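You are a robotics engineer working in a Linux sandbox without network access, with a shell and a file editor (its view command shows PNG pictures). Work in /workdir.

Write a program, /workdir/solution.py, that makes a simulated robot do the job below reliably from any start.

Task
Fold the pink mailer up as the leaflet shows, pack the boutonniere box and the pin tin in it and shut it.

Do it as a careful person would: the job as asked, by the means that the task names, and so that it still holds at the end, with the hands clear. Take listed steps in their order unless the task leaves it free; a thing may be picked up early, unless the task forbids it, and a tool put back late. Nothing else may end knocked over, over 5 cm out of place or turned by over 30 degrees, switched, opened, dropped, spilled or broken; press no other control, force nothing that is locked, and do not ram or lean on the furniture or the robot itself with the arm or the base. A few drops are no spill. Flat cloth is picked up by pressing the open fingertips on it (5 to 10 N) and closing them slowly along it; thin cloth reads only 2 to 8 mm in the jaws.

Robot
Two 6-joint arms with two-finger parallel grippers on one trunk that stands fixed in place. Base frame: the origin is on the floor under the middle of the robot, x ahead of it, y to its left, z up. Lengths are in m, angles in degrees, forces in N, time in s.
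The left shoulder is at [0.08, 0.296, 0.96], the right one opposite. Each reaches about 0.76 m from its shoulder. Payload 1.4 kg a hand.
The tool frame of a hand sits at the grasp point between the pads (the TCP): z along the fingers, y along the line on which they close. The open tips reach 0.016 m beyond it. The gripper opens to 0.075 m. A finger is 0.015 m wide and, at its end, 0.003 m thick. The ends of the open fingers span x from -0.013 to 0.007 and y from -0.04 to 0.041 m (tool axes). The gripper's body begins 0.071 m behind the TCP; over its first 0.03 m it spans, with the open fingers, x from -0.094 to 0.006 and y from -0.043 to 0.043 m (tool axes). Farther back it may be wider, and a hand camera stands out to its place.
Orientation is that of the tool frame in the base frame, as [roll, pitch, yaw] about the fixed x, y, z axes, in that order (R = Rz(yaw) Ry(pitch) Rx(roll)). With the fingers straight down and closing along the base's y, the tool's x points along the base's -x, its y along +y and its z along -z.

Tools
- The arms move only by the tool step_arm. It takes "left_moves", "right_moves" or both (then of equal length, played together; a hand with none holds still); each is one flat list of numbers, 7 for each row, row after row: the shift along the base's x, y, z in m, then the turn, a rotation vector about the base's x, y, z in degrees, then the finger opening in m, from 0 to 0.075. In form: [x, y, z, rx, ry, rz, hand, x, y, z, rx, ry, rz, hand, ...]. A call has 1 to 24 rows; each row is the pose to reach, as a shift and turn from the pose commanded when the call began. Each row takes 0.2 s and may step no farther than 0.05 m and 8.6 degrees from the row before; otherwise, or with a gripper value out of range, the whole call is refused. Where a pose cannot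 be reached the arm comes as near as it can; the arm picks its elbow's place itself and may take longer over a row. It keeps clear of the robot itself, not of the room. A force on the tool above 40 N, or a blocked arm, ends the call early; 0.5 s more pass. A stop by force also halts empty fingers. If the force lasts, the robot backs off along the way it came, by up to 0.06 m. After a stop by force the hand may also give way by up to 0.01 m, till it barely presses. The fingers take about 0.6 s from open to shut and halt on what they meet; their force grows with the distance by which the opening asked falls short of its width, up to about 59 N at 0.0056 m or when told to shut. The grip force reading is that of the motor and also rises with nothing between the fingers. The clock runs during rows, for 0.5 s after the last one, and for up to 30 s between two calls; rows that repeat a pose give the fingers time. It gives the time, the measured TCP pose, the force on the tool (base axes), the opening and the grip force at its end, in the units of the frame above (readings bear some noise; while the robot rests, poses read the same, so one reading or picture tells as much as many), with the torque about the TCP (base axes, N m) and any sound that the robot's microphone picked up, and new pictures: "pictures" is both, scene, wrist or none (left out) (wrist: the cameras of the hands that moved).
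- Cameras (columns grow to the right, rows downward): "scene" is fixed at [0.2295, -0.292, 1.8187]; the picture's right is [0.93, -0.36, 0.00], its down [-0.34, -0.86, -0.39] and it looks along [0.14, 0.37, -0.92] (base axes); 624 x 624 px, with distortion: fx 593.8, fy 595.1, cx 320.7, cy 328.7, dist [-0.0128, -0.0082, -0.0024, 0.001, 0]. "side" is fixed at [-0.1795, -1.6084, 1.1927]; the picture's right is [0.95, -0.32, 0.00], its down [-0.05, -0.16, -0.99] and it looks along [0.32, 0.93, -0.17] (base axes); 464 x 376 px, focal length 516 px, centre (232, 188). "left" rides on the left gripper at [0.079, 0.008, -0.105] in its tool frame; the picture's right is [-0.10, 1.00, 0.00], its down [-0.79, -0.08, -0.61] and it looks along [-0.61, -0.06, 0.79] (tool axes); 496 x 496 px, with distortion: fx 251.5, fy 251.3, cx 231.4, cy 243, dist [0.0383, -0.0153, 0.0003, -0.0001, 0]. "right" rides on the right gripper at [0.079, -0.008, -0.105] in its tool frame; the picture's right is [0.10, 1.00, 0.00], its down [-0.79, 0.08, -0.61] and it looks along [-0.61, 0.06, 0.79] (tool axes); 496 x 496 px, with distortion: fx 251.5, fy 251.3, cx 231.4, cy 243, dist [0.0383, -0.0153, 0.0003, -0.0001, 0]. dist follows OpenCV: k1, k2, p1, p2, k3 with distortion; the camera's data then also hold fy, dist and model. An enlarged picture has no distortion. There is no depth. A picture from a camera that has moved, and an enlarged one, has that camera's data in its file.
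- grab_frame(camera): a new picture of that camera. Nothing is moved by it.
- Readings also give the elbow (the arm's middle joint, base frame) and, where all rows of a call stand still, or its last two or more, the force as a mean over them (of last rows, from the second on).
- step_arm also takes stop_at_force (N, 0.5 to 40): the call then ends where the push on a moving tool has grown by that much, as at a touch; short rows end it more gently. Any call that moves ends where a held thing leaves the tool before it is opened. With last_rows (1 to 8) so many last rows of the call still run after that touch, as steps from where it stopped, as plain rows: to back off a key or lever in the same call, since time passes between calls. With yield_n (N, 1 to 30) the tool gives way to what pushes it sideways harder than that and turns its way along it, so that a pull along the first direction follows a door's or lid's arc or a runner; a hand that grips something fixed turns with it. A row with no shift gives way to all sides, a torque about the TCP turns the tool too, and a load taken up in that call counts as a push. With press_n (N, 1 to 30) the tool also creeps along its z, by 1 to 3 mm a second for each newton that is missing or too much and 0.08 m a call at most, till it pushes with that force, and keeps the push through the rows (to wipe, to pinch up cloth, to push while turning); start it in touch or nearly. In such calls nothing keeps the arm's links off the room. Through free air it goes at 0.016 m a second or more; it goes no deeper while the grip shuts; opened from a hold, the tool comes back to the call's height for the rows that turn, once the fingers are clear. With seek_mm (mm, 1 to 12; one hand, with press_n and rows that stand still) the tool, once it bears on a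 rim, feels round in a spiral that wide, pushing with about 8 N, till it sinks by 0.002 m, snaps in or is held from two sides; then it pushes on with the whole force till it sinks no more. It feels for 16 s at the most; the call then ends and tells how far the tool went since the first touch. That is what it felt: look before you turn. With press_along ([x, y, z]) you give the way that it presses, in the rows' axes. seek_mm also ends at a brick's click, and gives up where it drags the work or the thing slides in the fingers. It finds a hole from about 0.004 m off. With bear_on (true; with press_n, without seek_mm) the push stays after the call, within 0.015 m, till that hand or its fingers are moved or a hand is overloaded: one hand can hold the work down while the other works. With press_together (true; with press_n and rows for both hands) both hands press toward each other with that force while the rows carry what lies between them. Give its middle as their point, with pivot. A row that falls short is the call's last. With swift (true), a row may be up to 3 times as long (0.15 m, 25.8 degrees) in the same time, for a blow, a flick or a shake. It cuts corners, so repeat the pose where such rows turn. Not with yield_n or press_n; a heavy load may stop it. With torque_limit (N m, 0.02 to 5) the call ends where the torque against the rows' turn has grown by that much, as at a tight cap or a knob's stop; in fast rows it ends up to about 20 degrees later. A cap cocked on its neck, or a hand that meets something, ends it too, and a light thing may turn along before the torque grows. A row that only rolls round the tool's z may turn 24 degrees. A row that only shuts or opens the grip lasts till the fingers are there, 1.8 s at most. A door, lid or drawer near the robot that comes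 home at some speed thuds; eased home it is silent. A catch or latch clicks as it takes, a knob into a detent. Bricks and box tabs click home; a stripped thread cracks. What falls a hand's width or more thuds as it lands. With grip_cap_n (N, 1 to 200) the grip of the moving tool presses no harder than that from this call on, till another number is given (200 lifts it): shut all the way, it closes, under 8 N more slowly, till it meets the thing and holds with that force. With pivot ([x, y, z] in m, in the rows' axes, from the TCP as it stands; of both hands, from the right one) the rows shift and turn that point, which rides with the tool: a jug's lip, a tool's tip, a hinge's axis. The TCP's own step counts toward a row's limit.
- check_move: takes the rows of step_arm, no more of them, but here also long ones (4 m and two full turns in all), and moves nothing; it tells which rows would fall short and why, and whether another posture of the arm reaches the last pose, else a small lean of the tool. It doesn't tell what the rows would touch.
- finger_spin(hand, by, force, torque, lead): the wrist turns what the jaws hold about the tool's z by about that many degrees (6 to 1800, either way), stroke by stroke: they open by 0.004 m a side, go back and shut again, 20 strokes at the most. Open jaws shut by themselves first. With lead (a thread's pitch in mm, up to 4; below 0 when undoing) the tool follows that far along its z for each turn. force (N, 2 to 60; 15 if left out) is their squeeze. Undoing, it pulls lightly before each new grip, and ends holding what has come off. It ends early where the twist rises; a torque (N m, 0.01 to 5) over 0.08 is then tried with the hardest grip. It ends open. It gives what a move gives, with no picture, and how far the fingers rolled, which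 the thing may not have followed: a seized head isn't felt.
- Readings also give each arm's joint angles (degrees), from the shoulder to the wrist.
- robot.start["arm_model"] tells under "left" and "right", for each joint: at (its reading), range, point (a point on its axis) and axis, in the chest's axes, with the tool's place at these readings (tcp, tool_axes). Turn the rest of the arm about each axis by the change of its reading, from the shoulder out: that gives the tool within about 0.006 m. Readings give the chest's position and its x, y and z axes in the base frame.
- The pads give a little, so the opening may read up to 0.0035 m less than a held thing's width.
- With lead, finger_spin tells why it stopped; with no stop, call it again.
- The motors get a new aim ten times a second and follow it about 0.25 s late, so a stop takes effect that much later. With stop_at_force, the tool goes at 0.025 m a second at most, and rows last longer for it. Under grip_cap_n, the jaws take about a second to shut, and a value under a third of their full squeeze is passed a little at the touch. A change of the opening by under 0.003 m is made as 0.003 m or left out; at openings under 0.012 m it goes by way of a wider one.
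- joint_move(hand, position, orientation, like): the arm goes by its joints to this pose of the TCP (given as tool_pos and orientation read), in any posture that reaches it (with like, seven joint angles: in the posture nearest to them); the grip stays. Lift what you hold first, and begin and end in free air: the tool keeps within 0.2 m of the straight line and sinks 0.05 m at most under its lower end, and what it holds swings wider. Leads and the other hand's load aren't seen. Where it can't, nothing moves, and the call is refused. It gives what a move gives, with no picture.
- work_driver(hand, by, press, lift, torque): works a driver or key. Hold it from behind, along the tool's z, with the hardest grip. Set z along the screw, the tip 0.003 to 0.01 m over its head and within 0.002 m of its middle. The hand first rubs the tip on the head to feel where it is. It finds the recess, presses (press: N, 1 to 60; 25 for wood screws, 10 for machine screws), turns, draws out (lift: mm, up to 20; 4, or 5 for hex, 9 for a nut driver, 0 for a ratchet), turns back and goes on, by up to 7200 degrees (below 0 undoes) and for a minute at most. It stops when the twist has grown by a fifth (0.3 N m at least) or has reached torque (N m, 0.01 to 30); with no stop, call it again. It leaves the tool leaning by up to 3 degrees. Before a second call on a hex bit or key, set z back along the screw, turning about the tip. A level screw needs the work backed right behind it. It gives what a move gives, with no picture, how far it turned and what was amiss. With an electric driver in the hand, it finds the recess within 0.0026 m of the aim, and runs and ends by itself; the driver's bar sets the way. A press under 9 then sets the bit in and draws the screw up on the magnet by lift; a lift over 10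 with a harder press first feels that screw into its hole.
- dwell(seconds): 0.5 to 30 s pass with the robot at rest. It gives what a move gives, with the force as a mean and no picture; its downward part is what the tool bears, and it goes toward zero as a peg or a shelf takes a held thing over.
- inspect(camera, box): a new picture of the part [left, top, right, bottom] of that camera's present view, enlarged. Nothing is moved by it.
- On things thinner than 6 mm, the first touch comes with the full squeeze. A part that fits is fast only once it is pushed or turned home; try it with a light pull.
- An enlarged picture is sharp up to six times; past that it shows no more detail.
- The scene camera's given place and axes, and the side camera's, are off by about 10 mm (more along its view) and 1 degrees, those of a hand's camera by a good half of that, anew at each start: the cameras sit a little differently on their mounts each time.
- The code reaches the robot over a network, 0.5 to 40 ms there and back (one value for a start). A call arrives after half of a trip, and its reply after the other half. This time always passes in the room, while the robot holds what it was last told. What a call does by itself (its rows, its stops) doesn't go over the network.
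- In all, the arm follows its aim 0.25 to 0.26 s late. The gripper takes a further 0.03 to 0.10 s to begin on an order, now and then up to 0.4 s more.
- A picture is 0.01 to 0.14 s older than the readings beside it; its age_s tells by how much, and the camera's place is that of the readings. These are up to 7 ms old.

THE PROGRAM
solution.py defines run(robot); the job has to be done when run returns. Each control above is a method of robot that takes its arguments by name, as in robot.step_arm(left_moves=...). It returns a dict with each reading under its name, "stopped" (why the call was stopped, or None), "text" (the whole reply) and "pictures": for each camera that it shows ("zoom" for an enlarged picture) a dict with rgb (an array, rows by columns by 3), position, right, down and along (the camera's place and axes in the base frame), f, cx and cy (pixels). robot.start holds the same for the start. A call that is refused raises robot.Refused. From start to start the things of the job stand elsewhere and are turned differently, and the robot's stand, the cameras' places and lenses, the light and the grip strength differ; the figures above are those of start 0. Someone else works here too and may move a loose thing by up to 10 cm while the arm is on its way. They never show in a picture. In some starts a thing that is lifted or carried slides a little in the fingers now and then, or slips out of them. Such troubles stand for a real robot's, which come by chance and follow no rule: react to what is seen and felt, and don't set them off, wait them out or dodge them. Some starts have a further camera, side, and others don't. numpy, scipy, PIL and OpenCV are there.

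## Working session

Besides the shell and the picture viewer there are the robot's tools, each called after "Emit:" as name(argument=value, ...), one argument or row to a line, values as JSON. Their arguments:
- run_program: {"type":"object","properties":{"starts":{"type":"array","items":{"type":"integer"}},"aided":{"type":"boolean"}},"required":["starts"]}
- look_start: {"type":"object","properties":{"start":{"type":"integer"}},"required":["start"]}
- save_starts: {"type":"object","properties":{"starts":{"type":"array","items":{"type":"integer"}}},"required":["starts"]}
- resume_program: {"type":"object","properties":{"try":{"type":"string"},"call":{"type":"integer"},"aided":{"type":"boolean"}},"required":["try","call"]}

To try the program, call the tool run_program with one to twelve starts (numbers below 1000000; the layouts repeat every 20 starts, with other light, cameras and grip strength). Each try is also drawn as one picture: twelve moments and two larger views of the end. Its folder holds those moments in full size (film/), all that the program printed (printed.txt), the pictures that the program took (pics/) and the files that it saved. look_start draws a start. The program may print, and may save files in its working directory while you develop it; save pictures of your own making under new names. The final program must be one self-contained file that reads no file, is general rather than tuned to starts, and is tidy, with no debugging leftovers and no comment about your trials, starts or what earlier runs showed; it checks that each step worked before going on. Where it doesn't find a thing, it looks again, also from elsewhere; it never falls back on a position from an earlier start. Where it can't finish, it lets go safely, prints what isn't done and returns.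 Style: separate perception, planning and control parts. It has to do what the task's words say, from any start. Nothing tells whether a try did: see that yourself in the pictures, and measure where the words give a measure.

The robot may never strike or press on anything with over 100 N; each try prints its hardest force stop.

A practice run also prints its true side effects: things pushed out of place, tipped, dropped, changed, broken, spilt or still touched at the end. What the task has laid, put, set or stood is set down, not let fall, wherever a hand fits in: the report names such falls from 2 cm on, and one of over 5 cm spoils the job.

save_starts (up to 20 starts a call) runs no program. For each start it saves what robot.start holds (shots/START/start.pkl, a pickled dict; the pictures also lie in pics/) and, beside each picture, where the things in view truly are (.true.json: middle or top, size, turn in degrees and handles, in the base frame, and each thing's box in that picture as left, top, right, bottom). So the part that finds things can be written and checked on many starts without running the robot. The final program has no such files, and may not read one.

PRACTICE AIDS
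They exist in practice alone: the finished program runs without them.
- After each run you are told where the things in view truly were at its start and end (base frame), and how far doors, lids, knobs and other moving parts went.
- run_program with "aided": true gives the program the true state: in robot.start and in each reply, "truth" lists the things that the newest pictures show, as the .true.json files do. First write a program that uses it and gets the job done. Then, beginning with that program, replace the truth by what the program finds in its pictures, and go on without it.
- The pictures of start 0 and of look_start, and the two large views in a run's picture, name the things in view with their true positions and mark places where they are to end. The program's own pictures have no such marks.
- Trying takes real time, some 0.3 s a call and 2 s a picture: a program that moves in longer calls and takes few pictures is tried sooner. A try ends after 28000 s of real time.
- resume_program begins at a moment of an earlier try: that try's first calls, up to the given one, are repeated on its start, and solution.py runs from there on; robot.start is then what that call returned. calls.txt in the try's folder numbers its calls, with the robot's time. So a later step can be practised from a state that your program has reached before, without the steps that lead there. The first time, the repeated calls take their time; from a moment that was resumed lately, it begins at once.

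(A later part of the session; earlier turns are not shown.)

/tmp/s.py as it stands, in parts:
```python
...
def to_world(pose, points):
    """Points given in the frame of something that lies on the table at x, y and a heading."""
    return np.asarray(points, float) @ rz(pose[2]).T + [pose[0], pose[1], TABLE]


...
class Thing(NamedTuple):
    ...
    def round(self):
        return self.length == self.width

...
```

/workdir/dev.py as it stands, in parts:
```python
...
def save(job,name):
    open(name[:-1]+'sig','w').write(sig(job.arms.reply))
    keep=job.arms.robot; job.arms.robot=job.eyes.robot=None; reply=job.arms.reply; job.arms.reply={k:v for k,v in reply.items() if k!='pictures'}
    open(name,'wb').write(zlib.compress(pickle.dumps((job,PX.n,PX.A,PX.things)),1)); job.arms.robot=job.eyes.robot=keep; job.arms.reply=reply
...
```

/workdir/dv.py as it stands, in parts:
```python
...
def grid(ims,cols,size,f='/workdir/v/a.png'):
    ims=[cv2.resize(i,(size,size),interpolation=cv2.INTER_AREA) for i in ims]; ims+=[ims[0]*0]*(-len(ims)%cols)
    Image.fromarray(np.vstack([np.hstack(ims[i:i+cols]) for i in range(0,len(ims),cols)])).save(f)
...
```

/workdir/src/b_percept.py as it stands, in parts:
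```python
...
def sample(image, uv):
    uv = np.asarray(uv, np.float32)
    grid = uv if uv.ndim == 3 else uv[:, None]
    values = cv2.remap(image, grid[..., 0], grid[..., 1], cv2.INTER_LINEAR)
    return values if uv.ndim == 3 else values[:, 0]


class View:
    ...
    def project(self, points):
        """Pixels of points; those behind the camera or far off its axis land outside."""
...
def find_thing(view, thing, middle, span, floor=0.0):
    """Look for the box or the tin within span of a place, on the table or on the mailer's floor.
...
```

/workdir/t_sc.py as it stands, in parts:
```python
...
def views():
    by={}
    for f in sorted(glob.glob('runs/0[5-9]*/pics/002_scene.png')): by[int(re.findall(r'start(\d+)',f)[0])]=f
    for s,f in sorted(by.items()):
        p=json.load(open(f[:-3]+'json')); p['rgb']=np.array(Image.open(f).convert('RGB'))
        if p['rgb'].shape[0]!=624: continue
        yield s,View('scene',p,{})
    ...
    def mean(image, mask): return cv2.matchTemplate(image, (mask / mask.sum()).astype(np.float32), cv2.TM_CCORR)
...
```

Emit:
run_program(
  starts=[41,45,981,999,35],
  aided=true,
)

```text
start 41: the program ran to its end; ended at 157 s after 107 calls; force stops 0; side effects: none; picture: runs/081_start41/film.png
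truly, at the start (base frame, m): pink mailer middle [0.412, 0.027, 0.731], turned -53.0 degrees; boutonniere box middle [0.647, -0.196, 0.742], turned -101.0 degrees; pink mailer inside top [0.416, 0.03, 0.733], turned -53.0 degrees; pin tin middle [0.508, 0.418, 0.739], turned -42.0 degrees; pink mailer left wall top middle [0.317, 0.152, 0.731], turned to 0.0 degrees (shut 90.0, open 0.0); pink mailer left inner wall middle [0.296, 0.18, 0.731], turned to 0.0 degrees (shut 90.0, open 0.0); pink mailer left outer wall middle [0.339, 0.124, 0.731], turned to -0.0 degrees (shut 90.0, open 0.0); pink mailer left back ear middle [0.415, 0.168, 0.731], turned to 0.0 degrees (shut 90.0, open 0.0); pink mailer left lid wing middle [0.491, 0.215, 0.731], turned to 0.0 degrees (shut 90.0, open 0.0); pink mailer left front ear middle [0.276, 0.062, 0.731], turned to -0.0 degrees (shut 90.0, open 0.0); pink mailer back wall middle [0.483, 0.082, 0.731], turned to -0.0 degrees (shut 90.0, open 0.0); pink mailer lid middle [0.552, 0.135, 0.731], turned to -0.0 degrees (shut 90.0, open 0.0); pink mailer front wall middle [0.342, -0.026, 0.731], turned to 0.0 degrees (shut 90.0, open 0.0); short cream rose middle [0.386, 0.483, 0.808], turned -90.0 degrees; short cream rose middle [0.296, 0.483, 0.808], turned -90.0 degrees; pink mailer tuck flap middle [0.619, 0.186, 0.731], turned to -0.0 degrees (shut 90.0, open 0.0)
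truly, at the end (base frame, m): pink mailer middle [0.377, -0.014, 0.732], turned -89.0 degrees; boutonniere box middle [0.566, -0.238, 0.742], turned 180.0 degrees; pink mailer inside top [0.381, -0.014, 0.733], turned -89.0 degrees; pin tin middle [0.508, 0.418, 0.739], turned -42.0 degrees; pink mailer left inner wall middle [0.373, 0.178, 0.732], turned to -0.0 degrees (shut 90.0, open 0.0); pink mailer right inner wall middle [0.381, -0.206, 0.732], turned to 0.0 degrees (shut 90.0, open 0.0); pink mailer left wall top middle [0.374, 0.143, 0.732], turned to -0.0 degrees (shut 90.0, open 0.0); pink mailer right wall top middle [0.38, -0.171, 0.732], turned to 0.0 degrees (shut 90.0, open 0.0); pink mailer left outer wall middle [0.375, 0.107, 0.732], turned to 0.1 degrees (shut 90.0, open 0.0); pink mailer right outer wall middle [0.379, -0.135, 0.732], turned to 0.1 degrees (shut 90.0, open 0.0); pink mailer left back ear middle [0.463, 0.098, 0.732], turned to 0.4 degrees (shut 90.0, open 0.0); pink mailer right front ear middle [0.292, -0.126, 0.732], turned to 0.3 degrees (shut 90.0, open 0.0); pink mailer right back ear middle [0.467, -0.122, 0.732], turned to 0.2 degrees (shut 90.0, open 0.0); pink mailer left front ear middle [0.287, 0.094, 0.732], turned to 0.0 degrees (shut 90.0, open 0.0); short cream rose middle [0.386, 0.483, 0.808], turned -90.0 degrees; pink mailer left lid wing middle [0.552, 0.088, 0.742], turned to 25.0 degrees (shut 90.0, open 0.0)
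truly, parts that move: pink mailer left wall top turns from 90 (shut) to 0 (open) degrees: 0 at the start, 0 to 0 on the way, -0 at the end; pink mailer left inner wall turns from 90 (shut) to 0 (open) degrees: 0 at the start, 0 to 0 on the way, -0 at the end; pink mailer left outer wall turns from 90 (shut) to 0 (open) degrees: -0 at the start, -0 to 0.1 on the way, 0.1 at the end; pink mailer left back ear turns from 90 (shut) to 0 (open) degrees: 0 at the start, 0 to 0.4 on the way, 0.4 at the end; pink mailer left lid wing turns from 90 (shut) to 0 (open) degrees: 0 at the start, 0 to 57.8 on the way, 25 at the end; pink mailer left front ear turns from 90 (shut) to 0 (open) degrees: -0 at the start, -0 to -0 on the way, 0 at the end; pink mailer back wall turns from 90 (shut) to 0 (open) degrees: -0 at the start, -0.1 to -0 on the way, -0 at the end; pink mailer lid turns from 90 (shut) to 0 (open) degrees: -0 at the start, -0 to 0.1 on the way, -0 at the end
ok [372.6 -11.1   1.6] d[-4.4  2.9  0.5] lW=25

start 45: the program ran to its end; ended at 133 s after 96 calls; force stops 0; side effects: none; picture: runs/081_start45/film.png
truly, at the start (base frame, m): pink mailer middle [0.301, 0.092, 0.731], turned -95.0 degrees; boutonniere box middle [0.494, -0.122, 0.742], turned -41.0 degrees; pink mailer inside top [0.305, 0.092, 0.733], turned -95.0 degrees; pin tin middle [0.287, 0.394, 0.739], turned 136.0 degrees; pink mailer left wall top middle [0.314, 0.248, 0.731], turned to 0.0 degrees (shut 90.0, open 0.0); pink mailer left outer wall middle [0.311, 0.212, 0.731], turned to -0.0 degrees (shut 90.0, open 0.0); pink mailer left inner wall middle [0.316, 0.283, 0.731], turned to 0.0 degrees (shut 90.0, open 0.0); pink mailer left back ear middle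 [0.397, 0.195, 0.731], turned to 0.0 degrees (shut 90.0, open 0.0); pink mailer left front ear middle [0.223, 0.209, 0.731], turned to -0.0 degrees (shut 90.0, open 0.0); short cream rose middle [0.286, 0.483, 0.808], turned -90.0 degrees; pink mailer back wall middle [0.39, 0.085, 0.731], turned to -0.0 degrees (shut 90.0, open 0.0); pink mailer left lid wing middle [0.485, 0.178, 0.731], turned to 0.0 degrees (shut 90.0, open 0.0); pink mailer front wall middle [0.213, 0.099, 0.731], turned to 0.0 degrees (shut 90.0, open 0.0); short cream rose middle [0.196, 0.483, 0.808], turned -90.0 degrees; pink mailer lid middle [0.477, 0.078, 0.731], turned to -0.0 degrees (shut 90.0, open 0.0); short red rose middle [0.286, 0.559, 0.808], turned -90.0 degrees
truly, at the end (base frame, m): pink mailer middle [0.314, -0.022, 0.732], turned -92.0 degrees; boutonniere box middle [0.55, -0.251, 0.742], turned -1.0 degrees; pink mailer inside top [0.318, -0.022, 0.733], turned -92.0 degrees; pin tin middle [0.287, 0.394, 0.739], turned 136.0 degrees; pink mailer left inner wall middle [0.322, 0.17, 0.732], turned to -0.0 degrees (shut 90.0, open 0.0); pink mailer right inner wall middle [0.306, -0.214, 0.732], turned to 0.0 degrees (shut 90.0, open 0.0); pink mailer left wall top middle [0.32, 0.135, 0.732], turned to -0.1 degrees (shut 90.0, open 0.0); pink mailer right wall top middle [0.307, -0.178, 0.732], turned to 0.0 degrees (shut 90.0, open 0.0); pink mailer right back ear middle [0.397, -0.135, 0.732], turned to 0.6 degrees (shut 90.0, open 0.0); pink mailer left outer wall middle [0.319, 0.099, 0.732], turned to 0.0 degrees (shut 90.0, open 0.0); pink mailer right outer wall middle [0.309, -0.143, 0.732], turned to 0.3 degrees (shut 90.0, open 0.0); pink mailer left back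 ear middle [0.406, 0.085, 0.732], turned to 0.2 degrees (shut 90.0, open 0.0); pink mailer right lid wing middle [0.486, -0.13, 0.732], turned to 0.2 degrees (shut 90.0, open 0.0); pink mailer left lid wing middle [0.494, 0.07, 0.741], turned to 23.2 degrees (shut 90.0, open 0.0); pink mailer left front ear middle [0.231, 0.092, 0.732], turned to 0.0 degrees (shut 90.0, open 0.0); pink mailer right front ear middle [0.222, -0.128, 0.732], turned to 0.4 degrees (shut 90.0, open 0.0)
truly, parts that move: pink mailer left wall top turns from 90 (shut) to 0 (open) degrees: 0 at the start, -0.1 to 0 on the way, -0.1 at the end; pink mailer left outer wall turns from 90 (shut) to 0 (open) degrees: -0 at the start, -0 to 0.2 on the way, 0 at the end; pink mailer left inner wall turns from 90 (shut) to 0 (open) degrees: 0 at the start, 0 to 0 on the way, -0 at the end; pink mailer left back ear turns from 90 (shut) to 0 (open) degrees: 0 at the start, 0 to 0.2 on the way, 0.2 at the end; pink mailer left front ear turns from 90 (shut) to 0 (open) degrees: -0 at the start, -0 to 0.1 on the way, 0 at the end; pink mailer back wall turns from 90 (shut) to 0 (open) degrees: -0 at the start, -0.1 to 0.1 on the way, -0 at the end; pink mailer left lid wing turns from 90 (shut) to 0 (open) degrees: 0 at the start, 0 to 46.6 on the way, 23.2 at the end; pink mailer front wall turns from 90 (shut) to 0 (open) degrees: 0 at the start, 0 to 0 on the way, 0 at the end
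ok [322.  -10.5  -1.5] d[ 8.1 11.4  0.9] lW=24

start 981: the program ran to its end; ended at 166 s after 109 calls; force stops 0; side effects: none; picture: runs/081_start981/film.png
truly, at the start (base frame, m): pink mailer middle [0.412, 0.027, 0.731], turned -53.0 degrees; boutonniere box middle [0.647, -0.196, 0.742], turned -101.0 degrees; pink mailer inside top [0.416, 0.03, 0.733], turned -53.0 degrees; pin tin middle [0.508, 0.418, 0.739], turned -42.0 degrees; pink mailer left wall top middle [0.317, 0.152, 0.731], turned to 0.0 degrees (shut 90.0, open 0.0); pink mailer left outer wall middle [0.339, 0.124, 0.731], turned to -0.0 degrees (shut 90.0, open 0.0); pink mailer left back ear middle [0.415, 0.168, 0.731], turned to 0.0 degrees (shut 90.0, open 0.0); pink mailer left inner wall middle [0.296, 0.18, 0.731], turned to 0.0 degrees (shut 90.0, open 0.0); pink mailer left front ear middle [0.276, 0.062, 0.731], turned to -0.0 degrees (shut 90.0, open 0.0); pink mailer left lid wing middle [0.491, 0.215, 0.731], turned to 0.0 degrees (shut 90.0, open 0.0); pink mailer back wall middle [0.483, 0.082, 0.731], turned to -0.0 degrees (shut 90.0, open 0.0); pink mailer front wall middle [0.342, -0.026, 0.731], turned to 0.0 degrees (shut 90.0, open 0.0); pink mailer lid middle [0.552, 0.135, 0.731], turned to -0.0 degrees (shut 90.0, open 0.0); short cream rose middle [0.386, 0.483, 0.808], turned -90.0 degrees; short cream rose middle [0.296, 0.483, 0.808], turned -90.0 degrees; pink mailer right back ear middle [0.549, -0.007, 0.731], turned to 0.0 degrees (shut 90.0, open 0.0)
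truly, at the end (base frame, m): pink mailer middle [0.376, -0.013, 0.732], turned -89.0 degrees; boutonniere box middle [0.564, -0.238, 0.742], turned 180.0 degrees; pink mailer inside top [0.38, -0.013, 0.733], turned -89.0 degrees; pin tin middle [0.508, 0.418, 0.739], turned -42.0 degrees; pink mailer left inner wall middle [0.371, 0.179, 0.732], turned to -0.0 degrees (shut 90.0, open 0.0); pink mailer right inner wall middle [0.381, -0.205, 0.732], turned to 0.0 degrees (shut 90.0, open 0.0); pink mailer left wall top middle [0.372, 0.144, 0.732], turned to -0.0 degrees (shut 90.0, open 0.0); pink mailer right wall top middle [0.38, -0.17, 0.732], turned to 0.0 degrees (shut 90.0, open 0.0); pink mailer left outer wall middle [0.373, 0.108, 0.732], turned to 0.0 degrees (shut 90.0, open 0.0); pink mailer right outer wall middle [0.379, -0.134, 0.732], turned to 0.0 degrees (shut 90.0, open 0.0); pink mailer left back ear middle [0.461, 0.099, 0.732], turned to 0.2 degrees (shut 90.0, open 0.0); pink mailer right back ear middle [0.466, -0.12, 0.732], turned to 0.4 degrees (shut 90.0, open 0.0); pink mailer right front ear middle [0.291, -0.125, 0.732], turned to 0.4 degrees (shut 90.0, open 0.0); pink mailer left front ear middle [0.286, 0.095, 0.732], turned to 0.0 degrees (shut 90.0, open 0.0); short cream rose middle [0.386, 0.483, 0.808], turned -90.0 degrees; pink mailer left lid wing middle [0.55, 0.091, 0.741], turned to 24.5 degrees (shut 90.0, open 0.0)
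truly, parts that move: pink mailer left wall top turns from 90 (shut) to 0 (open) degrees: 0 at the start, 0 to 0 on the way, -0 at the end; pink mailer left outer wall turns from 90 (shut) to 0 (open) degrees: -0 at the start, -0 to 0.1 on the way, 0 at the end; pink mailer left back ear turns from 90 (shut) to 0 (open) degrees: 0 at the start, 0 to 0.2 on the way, 0.2 at the end; pink mailer left inner wall turns from 90 (shut) to 0 (open) degrees: 0 at the start, 0 to 0 on the way, -0 at the end; pink mailer left front ear turns from 90 (shut) to 0 (open) degrees: -0 at the start, -0 to -0 on the way, 0 at the end; pink mailer left lid wing turns from 90 (shut) to 0 (open) degrees: 0 at the start, 0 to 57.5 on the way, 24.5 at the end; pink mailer back wall turns from 90 (shut) to 0 (open) degrees: -0 at the start, -0.1 to -0 on the way, -0 at the end; pink mailer front wall turns from 90 (shut) to 0 (open) degrees: 0 at the start, 0 to 0 on the way, 0 at the end
ok [372.2  -9.8   2.1] d[-3.8  3.2  0.6] lW=25

start 999: the program ran to its end; ended at 160 s after 101 calls; force stops 0; side effects: none; picture: runs/081_start999/film.png
truly, at the start (base frame, m): pink mailer middle [0.387, 0.118, 0.731], turned -123.0 degrees; boutonniere box middle [0.55, -0.2, 0.742], turned -56.0 degrees; pink mailer inside top [0.39, 0.116, 0.733], turned -123.0 degrees; pin tin middle [0.375, 0.327, 0.739], turned 10.0 degrees; pink mailer right inner wall middle [0.282, -0.042, 0.731], turned to 0.0 degrees (shut 90.0, open 0.0); pink mailer right wall top middle [0.301, -0.013, 0.731], turned to 0.0 degrees (shut 90.0, open 0.0); short cream rose middle [0.296, 0.483, 0.808], turned -90.0 degrees; pink mailer left front ear middle [0.374, 0.258, 0.731],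 turned to -0.0 degrees (shut 90.0, open 0.0); short cream rose middle [0.386, 0.483, 0.808], turned -90.0 degrees; pink mailer right outer wall middle [0.321, 0.017, 0.731], turned to -0.0 degrees (shut 90.0, open 0.0); pink mailer right back ear middle [0.4, -0.022, 0.731], turned to 0.0 degrees (shut 90.0, open 0.0); pink mailer front wall middle [0.313, 0.167, 0.731], turned to 0.0 degrees (shut 90.0, open 0.0); pink mailer left outer wall middle [0.453, 0.22, 0.731], turned to -0.0 degrees (shut 90.0, open 0.0); pink mailer left wall top middle [0.473, 0.25, 0.731], turned to 0.0 degrees (shut 90.0, open 0.0); pink mailer right front ear middle [0.253, 0.075, 0.731], turned to -0.0 degrees (shut 90.0, open 0.0); pink mailer right lid wing middle [0.479, -0.063, 0.731], turned to 0.0 degrees (shut 90.0, open 0.0)
truly, at the end (base frame, m): pink mailer middle [0.358, -0.004, 0.731], turned -87.0 degrees; boutonniere box middle [0.651, -0.227, 0.742], turned 29.0 degrees; pink mailer inside top [0.362, -0.004, 0.733], turned -87.0 degrees; pin tin middle [0.375, 0.327, 0.739], turned 10.0 degrees; pink mailer left inner wall middle [0.348, 0.188, 0.732], turned to 0.1 degrees (shut 90.0, open 0.0); pink mailer right inner wall middle [0.367, -0.196, 0.732], turned to -0.1 degrees (shut 90.0, open 0.0); pink mailer left wall top middle [0.349, 0.153, 0.732], turned to 0.1 degrees (shut 90.0, open 0.0); pink mailer right wall top middle [0.366, -0.161, 0.732], turned to -0.1 degrees (shut 90.0, open 0.0); pink mailer left outer wall middle [0.351, 0.117, 0.732], turned to 0.2 degrees (shut 90.0, open 0.0); pink mailer right outer wall middle [0.364, -0.125, 0.732], turned to 0.1 degrees (shut 90.0, open 0.0); pink mailer left back ear middle [0.439, 0.11, 0.732],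 turned to 1.2 degrees (shut 90.0, open 0.0); pink mailer right front ear middle [0.276, -0.118, 0.732], turned to 0.0 degrees (shut 90.0, open 0.0); pink mailer right back ear middle [0.451, -0.109, 0.732], turned to 1.2 degrees (shut 90.0, open 0.0); pink mailer left front ear middle [0.264, 0.102, 0.732], turned to 0.7 degrees (shut 90.0, open 0.0); pink mailer left lid wing middle [0.529, 0.106, 0.732], turned to 0.6 degrees (shut 90.0, open 0.0); short cream rose middle [0.386, 0.483, 0.808], turned -90.0 degrees
truly, parts that move: pink mailer right inner wall turns from 90 (shut) to 0 (open) degrees: 0 at the start, -0.1 to 0 on the way, -0.1 at the end; pink mailer right wall top turns from 90 (shut) to 0 (open) degrees: 0 at the start, -0.2 to 0 on the way, -0.1 at the end; pink mailer left front ear turns from 90 (shut) to 0 (open) degrees: -0 at the start, -0 to 0.7 on the way, 0.7 at the end; pink mailer right outer wall turns from 90 (shut) to 0 (open) degrees: -0 at the start, -0 to 0.3 on the way, 0.1 at the end; pink mailer right back ear turns from 90 (shut) to 0 (open) degrees: 0 at the start, 0 to 1.2 on the way, 1.2 at the end; pink mailer front wall turns from 90 (shut) to 0 (open) degrees: 0 at the start, 0 to 0 on the way, -0 at the end; pink mailer left outer wall turns from 90 (shut) to 0 (open) degrees: -0 at the start, -0 to 0.7 on the way, 0.2 at the end; pink mailer left wall top turns from 90 (shut) to 0 (open) degrees: 0 at the start, 0 to 0.1 on the way, 0.1 at the end
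ok [364.1  -2.5   3.6] d[6.3 1.3 0.5] rW=14

start 35: the program ran to its end; ended at 162 s after 107 calls; force stops 0; side effects: none; picture: runs/081_start35/film.png
truly, at the start (base frame, m): pink mailer middle [0.259, 0.01, 0.731], turned -77.0 degrees; boutonniere box middle [0.512, -0.202, 0.742], turned -52.0 degrees; pink mailer inside top [0.263, 0.011, 0.733], turned -77.0 degrees; pin tin middle [0.408, 0.294, 0.739], turned -126.0 degrees; pink mailer left back ear middle [0.32, 0.137, 0.731], turned to 0.0 degrees (shut 90.0, open 0.0); pink mailer left outer wall middle [0.232, 0.128, 0.731], turned to -0.0 degrees (shut 90.0, open 0.0); pink mailer left wall top middle [0.224, 0.163, 0.731], turned to 0.0 degrees (shut 90.0, open 0.0); pink mailer left lid wing middle [0.408, 0.149, 0.731], turned to 0.0 degrees (shut 90.0, open 0.0); pink mailer left inner wall middle [0.216, 0.197, 0.731], turned to 0.0 degrees (shut 90.0, open 0.0); pink mailer back wall middle [0.346, 0.03, 0.731], turned to -0.0 degrees (shut 90.0, open 0.0); pink mailer lid middle [0.431, 0.05, 0.731], turned to -0.0 degrees (shut 90.0, open 0.0); pink mailer left front ear middle [0.149, 0.097, 0.731], turned to -0.0 degrees (shut 90.0, open 0.0); pink mailer front wall middle [0.173, -0.01, 0.731], turned to 0.0 degrees (shut 90.0, open 0.0); short cream rose middle [0.286, 0.433, 0.808], turned -90.0 degrees; pink mailer tuck flap middle [0.513, 0.069, 0.731], turned to -0.0 degrees (shut 90.0, open 0.0); pink mailer right back ear middle [0.37, -0.077, 0.731], turned to 0.0 degrees (shut 90.0, open 0.0)
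truly, at the end (base frame, m): pink mailer middle [0.306, -0.008, 0.732], turned -88.0 degrees; boutonniere box middle [0.568, -0.238, 0.742], turned 1.0 degrees; pink mailer inside top [0.31, -0.008, 0.733], turned -88.0 degrees; pin tin middle [0.543, 0.319, 0.739], turned -147.0 degrees; pink mailer left inner wall middle [0.301, 0.184, 0.732], turned to -0.0 degrees (shut 90.0, open 0.0); pink mailer right inner wall middle [0.312, -0.2, 0.732], turned to -0.0 degrees (shut 90.0, open 0.0); pink mailer left wall top middle [0.302, 0.149, 0.732], turned to -0.0 degrees (shut 90.0, open 0.0); pink mailer right wall top middle [0.311, -0.165, 0.732], turned to -0.0 degrees (shut 90.0, open 0.0); pink mailer left back ear middle [0.391, 0.105, 0.732], turned to 0.3 degrees (shut 90.0, open 0.0); pink mailer right back ear middle [0.397, -0.115, 0.732], turned to 0.4 degrees (shut 90.0, open 0.0); pink mailer left outer wall middle [0.303, 0.113, 0.732], turned to 0.0 degrees (shut 90.0, open 0.0); pink mailer right outer wall middle [0.31, -0.129, 0.732], turned to 0.1 degrees (shut 90.0, open 0.0); short cream rose middle [0.286, 0.433, 0.808], turned -90.0 degrees; pink mailer left lid wing middle [0.48, 0.096, 0.742], turned to 25.5 degrees (shut 90.0, open 0.0); pink mailer right lid wing middle [0.486, -0.104, 0.732], turned to 0.2 degrees (shut 90.0, open 0.0); pink mailer right front ear middle [0.222, -0.121, 0.732], turned to 0.4 degrees (shut 90.0, open 0.0)
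truly, parts that move: pink mailer left back ear turns from 90 (shut) to 0 (open) degrees: 0 at the start, 0 to 0.3 on the way, 0.3 at the end; pink mailer left outer wall turns from 90 (shut) to 0 (open) degrees: -0 at the start, -0 to 0.2 on the way, 0 at the end; pink mailer left wall top turns from 90 (shut) to 0 (open) degrees: 0 at the start, 0 to 0 on the way, -0 at the end; pink mailer left lid wing turns from 90 (shut) to 0 (open) degrees: 0 at the start, 0 to 58.3 on the way, 25.5 at the end; pink mailer left inner wall turns from 90 (shut) to 0 (open) degrees: 0 at the start, 0 to 0 on the way, -0 at the end; pink mailer back wall turns from 90 (shut) to 0 (open) degrees: -0 at the start, -0.1 to 0.1 on the way, 0.1 at the end; pink mailer lid turns from 90 (shut) to 0 (open) degrees: -0 at the start, -0.3 to 0.1 on the way, -0.2 at the end; pink mailer left front ear turns from 90 (shut) to 0 (open) degrees: -0 at the start, -0 to -0 on the way, -0 at the end
ok [306.5 -10.6   0.8] d[ 0.1 -2.6 -0.9] lW=26
```

```bash
cd /workdir; for s in 41 981 999; do echo == $s; grep -v " look " runs/081_start$s/log.txt | cut -c1-170 | head -24; done; sed -n 385,422p src/e_job.py
```

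```text
== 41
[0 t0] ===== 0 find the mailer
[11 t22] find survey bou None [ 643.5 -190.5   79.5] true [ 647. -196. -101.   12.]
[11 t22] find survey pin None [501.5 420.    0. ] true [508. 418. -42.   9.]
[14 t22] ===== 1 slide the mailer before the robot
[27 t42] touch park>pick>draw_in r [ 642.  -198.7   27.9] tip [  49.9 -325.4   24.8] F [-2.5, -1.4, 5.8]
[31 t50] find draw_in>locate>seek bou None [ 581.5 -202.5   79. ] true [ 585. -207. -101.   12.]
[35 t54] find position>park>pick bou right [ 581.5 -202.    79. ] true [ 585. -207. -101.   12.]
[42 t63] jaws position>park>pick r 30 15 -> 45.2 
[49 t72] jaws position>park>set_down r 54 200 -> 54.5 
[60 t89] touch position>prise>act l [187.   63.5   6.7] tip [187.3  64.    6.6] F [-4.6, -0.7, 7.7]
[77 t109] touch position>prise>act l [187.   63.5   6.7] tip [185.9  64.3   7.5] F [-4.4, -0.7, 6.9]
[97 t144] jaws position>drag>scoop l 0 25 -> 2.3 
[100 t150] jaws position>drag l 8 200 -> 8.6 
[106 t157] find position>seek bou None [ 562. -231.    0.] true [ 566. -238.  180.   12.]
[107 t157] find position>seek pin None [499.5 421.5   0. ] true [508. 418. -42.   9.]
[107 t157] ===== 2 lift the lid
[107 t157] END
== 981
[0 t0] ===== 0 find the mailer
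[11 t22] find survey bou None [ 643.  -189.5   79.5] true [ 647. -196. -101.   12.]
[11 t22] find survey pin None [499.5 421.5   0. ] true [508. 418. -42.   9.]
[14 t22] ===== 1 slide the mailer before the robot
[26 t42] touch park>pick>draw_in r [ 641.5 -197.8   27.9] tip [  45.  -324.8   26.7] F [-5.2, -0.7, 4.9]
[30 t51] find draw_in>locate>seek bou None [ 580.5 -202.5   79.5] true [ 584. -208. -101.   12.]
[34 t55] find position>park>pick bou right [ 581.5 -201.    79.5] true [ 584. -208. -101.   12.]
[41 t64] jaws position>park>pick r 30 15 -> 45.1 
[48 t73] jaws position>park>set_down r 54 200 -> 54.1 
[59 t90] touch position>prise>act l [187.   63.5   6.7] tip [187.8  64.1   7.4] F [-1.5, -2.7, 7.5]
[80 t114] touch position>prise>act l [187.   63.5   6.7] tip [186.4  64.8   7.1] F [-2.7, -0.9, 5.6]
[99 t152] jaws position>drag>scoop l 0 25 -> 2.4 
[102 t158] jaws position>drag l 8 200 -> 8.8 
[108 t165] find position>seek bou None [ 561.  -231.5    0. ] true [ 564. -238.  180.   12.]
[109 t165] find position>seek pin None [499.  421.5   0. ] true [508. 418. -42.   9.]
[109 t165] ===== 2 lift the lid
[109 t165] END
== 999
[0 t0] ===== 0 find the mailer
[11 t22] find survey bou None [ 559.5 -194.5  -55.5] true [ 550. -200.  -56.   12.]
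[11 t22] find survey pin None [378.  326.5   0. ] true [375. 327.  10.   9.]
[14 t22] ===== 1 slide the mailer before the robot
[18 t36] find position>park>pick bou right [ 561.  -196.5  -55.5] true [ 550. -200.  -56.   12.]
[23 t43] jaws position>park>pick r 30 15 -> 45.2 
[28 t50] jaws position>park>set_down r 54 200 -> 54.0 
[39 t65] touch position>prise>act l [187.  -63.5   6. ] tip [186.5 -64.3   6.8] F [-4.5, 4.0, 7.7]
[54 t92] NOTE stopped in row 11 (right hand): the held thing left the tool; the commanded pose is now the measured stopped in row 11 (right hand): the held thing left the
[58 t96] jaws position>drag>scoop r 0 25 -> 2.4 
[63 t103] jaws position>drag r 8 200 -> 8.8 
[69 t110] find position>seek bou None None true [ 637. -253.   -1.   12.]
[70 t110] find position>seek pin None None true [375. 327.  10.   9.]
[74 t117] find position>park>pick bou right None true [ 637. -253.   -1.   12.]
[76 t121] find pick>locate>seek bou None None true [ 637. -253.   -1.   12.]
[78 t126] find pick>locate>seek bou None None true [ 637. -253.   -1.   12.]
[81 t130] find pick>locate>seek bou right [ 644.  -249.5    0.5] true [ 637. -253.   -1.   12.]
[86 t139] find position>park>pick bou right None true [ 637. -253.   -1.   12.]
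[91 t146] jaws position>park>pick r 30 15 -> 45.2 
[99 t154] jaws position>park>set_down r 54 200 -> 54.4 
[101 t160] ===== 2 lift the lid
[101 t160] END
            arms.resync(hand)
            arms.play({hand: [arms.row_for(hand, held, pose) for pose in glide(start, slide.goal, 6)]}, 10, 2.5)
            self.belief.expect_pose(slide.goal, 8, 4)
            self.look(**{flap: (40, 20, 52)})
            if self.lies_at(slide.goal, 6, 2):
                break
        arms.jaws(hand, 8)
        path = scoop_path(flap, 20, slide.hold_back)
        arms.move(hand, [path(u) for u in (0.75, 0.5, 0.25, 0)] + [path(0).plus(0, 35 * SIDE[hand], 3)], step=6)
        self.withdraw(hand)
        self.look(*SIDE, shift=6, **{flap: (24, 0, 40)})

    def lies_at(self, goal, shift, turn):
        return near_pose(self.belief.pose, goal, shift, turn)

    def position(self):
        for _ in range(5):
            self.first, slide, moves = self.planner.arrange(self.belief.pose, self.belief.angles, self.places)
            for thing, spot in moves.items():
                self.park(thing, spot)
            if slide is None:
                return
            self.prise(slide.flap)
            self.drag(slide)
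            for thing, place in self.places.items():
                seen = self.seek("scene", thing, place[:2], (120, 120))
                self.places[thing] = place if seen is None else seen
        raise Unfinished("the blank does not lie where it can be folded")

    # ---- Back and front wall

    def swing_lid(self, top, seconds, rest):
        """Push the lid from behind to an angle, hold it there, and let it come back to rest."""
        hand, arms, wall = self.first, self.arms, self.angle("B")
        path, beside, start = behind_lid(hand, wall)
        self.approach(hand, beside.level(max(beside.tip[2], 40)))
        arms.settle(hand, beside)
        arms.move(hand, [path(a) for a in np.linspace(start, max(start, wall - 12), 4)], step=10)
```

```bash
cd /workdir; ls runs/081_start999/pics | grep png | tail -32 | tr '\n' ' '; sed -n '/def parking/,/def arrange/p' src/c_plan.py;  sed -n '/def arrange/,$p' src/c_plan.py
```

```text
005_left.png 005_right.png 006_left.png 006_right.png 008_left.png 008_right.png 009_left.png 009_right.png 011_left.png 011_right.png 012_left.png 012_right.png 015_zoom.png 016_left.png 017_zoom.png 023_right.png 041_left.png 058_zoom.png 059_left.png 065_right.png 075_zoom.png 077_zoom.png 082_zoom.png 083_zoom.png 084_zoom.png 085_scene.png 086_scene.png 090_right.png 093_scene.png 095_scene.png 098_right.png 104_right.png     def parking(self, thing, area=None):
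        """Places for a thing beside the mailer and outside an area, from the handiest on."""
        s, support = SIDE[thing.packer], self.room.distances(self.room.bare)
        area = support if area is None else area
        spots = np.array([(x, self.home[1] + s * y, yaw) for x in range(300, 661, 12) for y in range(165, 400, 12)
                          for yaw in ([0] if thing.round else (0, 30, -30))], float)
        costs = norm(spots - [550, self.home[1] + s * 235, 0], 1)
        for i, spot in enumerate(spots):
            rim = to_world(spot, thing.rim()[0][::3])
            room = min(self.room.read(area, rim).min() - 4, self.room.read(support, rim).min())
            costs[i] += 8 * max(0, 14 - room) if room > 0 else np.inf
        for i in np.argsort(costs)[:60]:
            if costs[i] < np.inf and self.grasps(thing, spots[i], [35], self.standing_card())[0][0] > 15:
                yield spots[i]
    def arrange(self, pose, angles, places):
        """The hand that is to lift the lid, how to bring the flat blank before the robot (None if it
        lies there), and the places to which things must first be moved. Only the lifter's wing
        may be bent up. The right hand is the second choice, as the box needs that side."""
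        goal = self.farthest(pose, vec(LID_PLACE, *self.home[1:]), {})
        placed, plans = near_pose(pose, goal, 22, 5), []
        goal = pose if placed else goal
        for lifter in [hand for hand in SIDE if angles[hand[0] + "W"] > RAISED] or SIDE:
            lid_room = self.lid_room(lifter, goal)
            for room, slide in self.slides(pose, goal, angles, [lifter[0] + "W", *(() if placed else ("lI", "rI"))]):
                area = self.work_area(pose, slide, lifter)
                spots = {thing: next(self.parking(thing, area), None)
                         for thing, place in places.items() if not self.may_stay(thing, place, area)}
                moves = {thing: spot for thing, spot in spots.items() if spot is not None}
                merit = min(room, lid_room + 14, 14) - 25 * len(spots) + 23 * len(moves) + 2 * SIDE[lifter]
                plans.append((merit, lifter, None if placed else slide, moves))
        return max(plans, key=lambda plan: plan[0])[1:]

    def work_area(self, pose, slide, lifter):
        """Signed distance from all that the blank and the fingers sweep close above the table."""
        swept = np.zeros(self.room.bare.shape, np.uint8)
        way = glide(pose, slide.goal, 12)
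        for place in way + glide(slide.goal, self.home, 6):
            for name in NAMES:
                if place[0] <= max(pose[0], slide.goal[0]) or "L" not in lineage(name):
                    self.room.paint(swept, to_world(place, corner_points(name)))
        wing, holder = lifter[0] + "W", OTHER[lifter]
        aims = [(scoop_path(slide.flap, 20, slide.hold_back)(1), place) for place in way]
        aims += [(prise_path(slide.flap, slide.priser, slide.prise_back)[0](0), pose),
                 (prise_path(wing, lifter, 30)[0](0), slide.goal),
                 (prise_path(holder[0] + "I", holder, 12)[0](0), slide.goal)]
        for flap, back, place in (slide.flap, slide.hold_back, pose), (wing, 0, slide.goal):
            aims += [(scoop_path(flap, 20, back)(0).plus(0, y * SIDE[side_of(flap)], 0), place) for y in (0, 28)]
        for wall, place in (24, slide.goal), (58, vec(LID_PLACE, *self.home[1:])):
            path, beside, start = behind_lid(lifter, wall)
            aims += [(beside, place), (path(start), place)]
        for hand, s in SIDE.items():
            folding = [wall_path(hand, raise_stages(16))(0).plus(0, 20 * s, 0),
                       front_path(hand, 18)(18).plus(-18, 0, 0),
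                       ear_path(hand, "F", {"F": 80})(-20),
                       ear_path(hand, "B", {"B": 90})(-20).plus(4, 45 * s, 0)]
            aims += [(aim, self.home) for aim in folding]
        for aim, frame in aims:
            points = aim.hand(frame)
            self.room.paint(swept, points[points[:, 2] < max(TABLE + 31, points[:, 2].min() + 1)])
        return self.room.distances(swept == 0)

    def grasps(self, thing, pose, backs, obstacles=None):
        """Grasps of a thing, best first: room, yaw and lean back."""
        hand, found = thing.packer, []
        for yaw in range(-100, 101, 20) if thing.round else [wrap(pose[2], 180) + k for k in (-180, 0, 180)]:
            for back in backs if abs(yaw) < 150 else []:
                aim = grasp(thing, pose, yaw, back)
                room = min(self.margin(hand, aim.plus(0, 0, up), WORLD, obstacles) for up in (0, 35, 70))
                found.append((min(room, 35) - abs(yaw) / 30 - abs(back - 20) / 30, yaw, back))
        return sorted(found, reverse=True)

    def drawing(self, thing, pose, obstacles):
        """Fingertips on top of a thing and the way to draw it in; None unless it lies far out."""
        def at(back):
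            axes = rz(np.degrees(np.arctan2(away[1], away[0]))) @ jaws_across(hand, back)
            return Aim(top + standoff(axes, UP), axes, 12)

        hand, along = thing.packer, rz(pose[2])[:, 0]
        away = self.chains[hand].away(pose)
        top = vec(*pose[:2], thing.height) - along * (along @ away) * (thing.length - thing.width) / 2
        room, back = self.best_back(hand, lambda back: [(at(back).plus(0, 0, up), WORLD) for up in (0, 30)],
                                    (20, 30, 40, 48), 30, obstacles)
        far = norm(pose[:2] - self.chains[hand].points[1, :2]) > 525
        return (at(back), -75 * away) if far and room > -15 else None

    def way_for(self, thing, pose):
        """How far the mailer must go aside for the hand that takes a thing close to it."""
        s = SIDE[thing.packer]
        return vec(0, -s * np.clip(215 - s * (pose[1] - self.home[1]), 0, 100), 0)

    def standing_card(self):
        angles = dict.fromkeys(HINGES, 90) | dict.fromkeys(("L", "K", "lW", "rW"), 0)
        return card_points(self.home, angles)

    def may_stay(self, thing, pose, area):
        """Whether a thing lies out of the way and can be packed from there."""
        return (self.room.read(area, thing_points(thing, pose)).min() > 6
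                and self.grasps(thing, pose, [35], self.standing_card())[0][0] > 4)

    def parking(self, thing, area=None):
        """Places for a thing beside the mailer and outside an area, from the handiest on."""
        s, support = SIDE[thing.packer], self.room.distances(self.room.bare)
        area = support if area is None else area
        spots = np.array([(x, self.home[1] + s * y, yaw) for x in range(300, 661, 12) for y in range(165, 400, 12)
                          for yaw in ([0] if thing.round else (0, 30, -30))], float)
        costs = norm(spots - [550, self.home[1] + s * 235, 0], 1)
        for i, spot in enumerate(spots):
            rim = to_world(spot, thing.rim()[0][::3])
            room = min(self.room.read(area, rim).min() - 4, self.room.read(support, rim).min())
            costs[i] += 8 * max(0, 14 - room) if room > 0 else np.inf
        for i in np.argsort(costs)[:60]:
            if costs[i] < np.inf and self.grasps(thing, spots[i], [35], self.standing_card())[0][0] > 15:
                yield spots[i]
```

```bash
cd /workdir; python3 - <<'E'
from PIL import Image
ims=[Image.open(f'/workdir/runs/081_start999/pics/{n}.png').convert('RGB').resize((420,420)) for n in ('085_scene','090_right','095_scene','098_right','104_right','023_right')]
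W=Image.new('RGB',(1260,840))
for i,m in enumerate(ims): W.paste(m,(420*(i%3),420*(i//3)))
W.save('/workdir/v/a.png')
E
```

```text
(no output)
```

View /workdir/v/a.png

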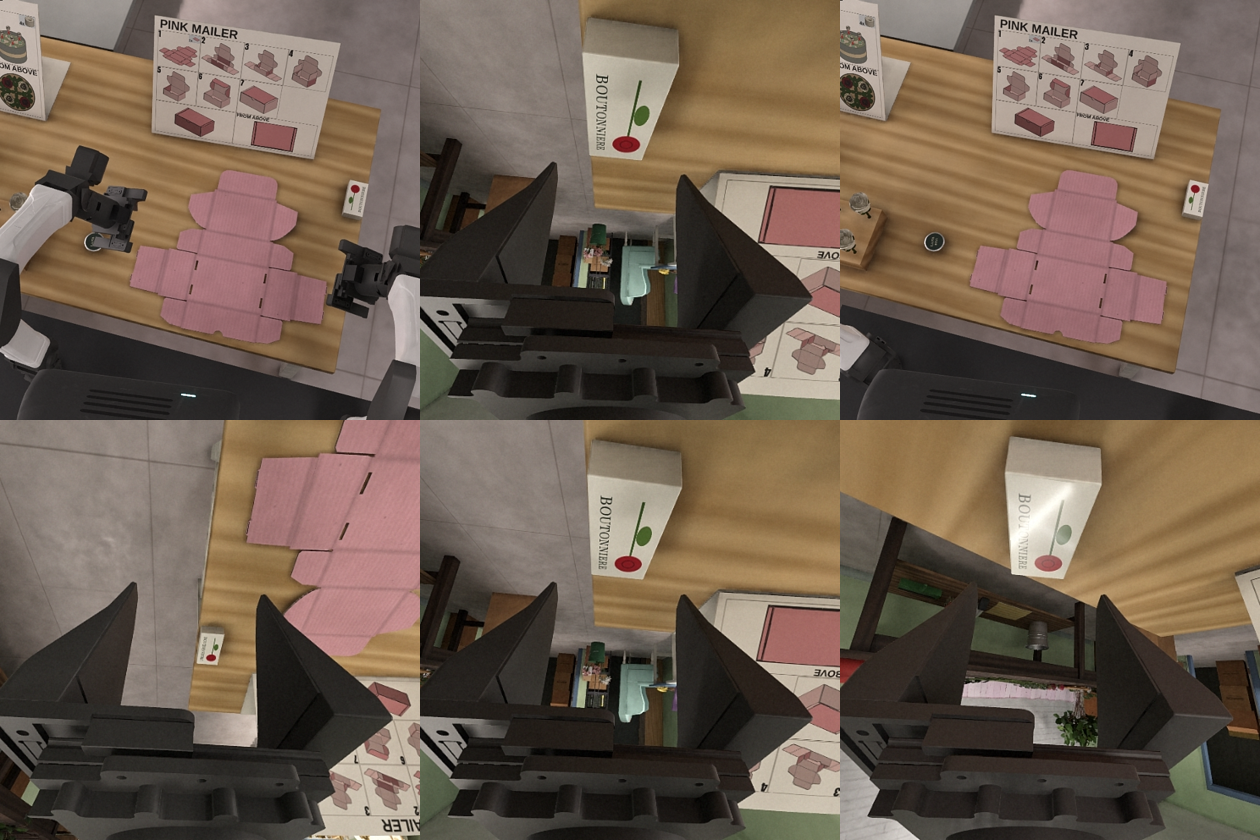

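```bash
cd /workdir; cat > t_dot.py <<'E'
from t_sc import *
ims=[]
for s,v in views():
    if s%5: continue
    p=find_thing(v,BOX,(450,60),(320,480))
    g=np.moveaxis(np.mgrid[-50:50:.5,-50:50:.5],0,-1); P=to_world(p,np.c_[g.reshape(-1,2),np.full(40000,24)])
    uv=v.project(P).reshape(200,200,2); im=sample(v.rgb,uv); r,gg,b=np.moveaxis(im,-1,0); red=(r-gg)/(r+gg+b+30)
    m=red>0.25; print(s,p,'dot',g[m].mean(0),'r',np.sqrt(m.sum()*.25/np.pi).round(1),'red',np.median(red[m]).round(2),'wood',np.median(red[:8]).round(2),'pink', np.median(((v.rgb[...,0]-v.rgb[...,1])/(v.rgb.sum(2)+30))[v.pink>.9]).round(2),'pinkness of dot',sample(v.pink,uv)[m].mean().round(2))
    ims.append(im.astype(np.uint8))
grid(ims,6,200)
E
python3 t_dot.py
```

```text
0 [ 594.5 -144.    22. ] dot [-23.26  -7.12] r 8.9 red 0.48 wood 0.08 pink 0.11 pinkness of dot 1.0
5 [ 510.5 -133.   -41. ] dot [24.48  5.98] r 9.2 red 0.46 wood 0.04 pink 0.1 pinkness of dot 1.0
10 [ 272.5 -272.   -85. ] dot [-23.13  -6.43] r 8.6 red 0.43 wood 0.08 pink 0.12 pinkness of dot 1.0
15 [ 532.  -204.5  -54. ] dot [24.47  6.98] r 9.4 red 0.48 wood 0.09 pink 0.13 pinkness of dot 1.0
20 [ 583.  -151.    22.5] dot [-23.22  -7.28] r 8.7 red 0.46 wood 0.08 pink 0.11 pinkness of dot 1.0
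25 [ 502.5 -136.5  -41. ] dot [23.49  6.23] r 8.8 red 0.46 wood 0.07 pink 0.11 pinkness of dot 1.0
30 [ 239.  -261.   -85.5] dot [-22.96  -6.97] r 9.3 red 0.45 wood 0.09 pink 0.13 pinkness of dot 1.0
35 [ 497.5 -202.5  -52.5] dot [23.52  6.34] r 9.2 red 0.48 wood 0.07 pink 0.1 pinkness of dot 1.0
40 [ 562.5 -134.    21.5] dot [-24.    -7.86] r 9.7 red 0.53 wood 0.08 pink 0.11 pinkness of dot 1.0
45 [ 486.5 -114.5  -41. ] dot [23.19  6.25] r 9.4 red 0.53 wood 0.09 pink 0.12 pinkness of dot 1.0
```

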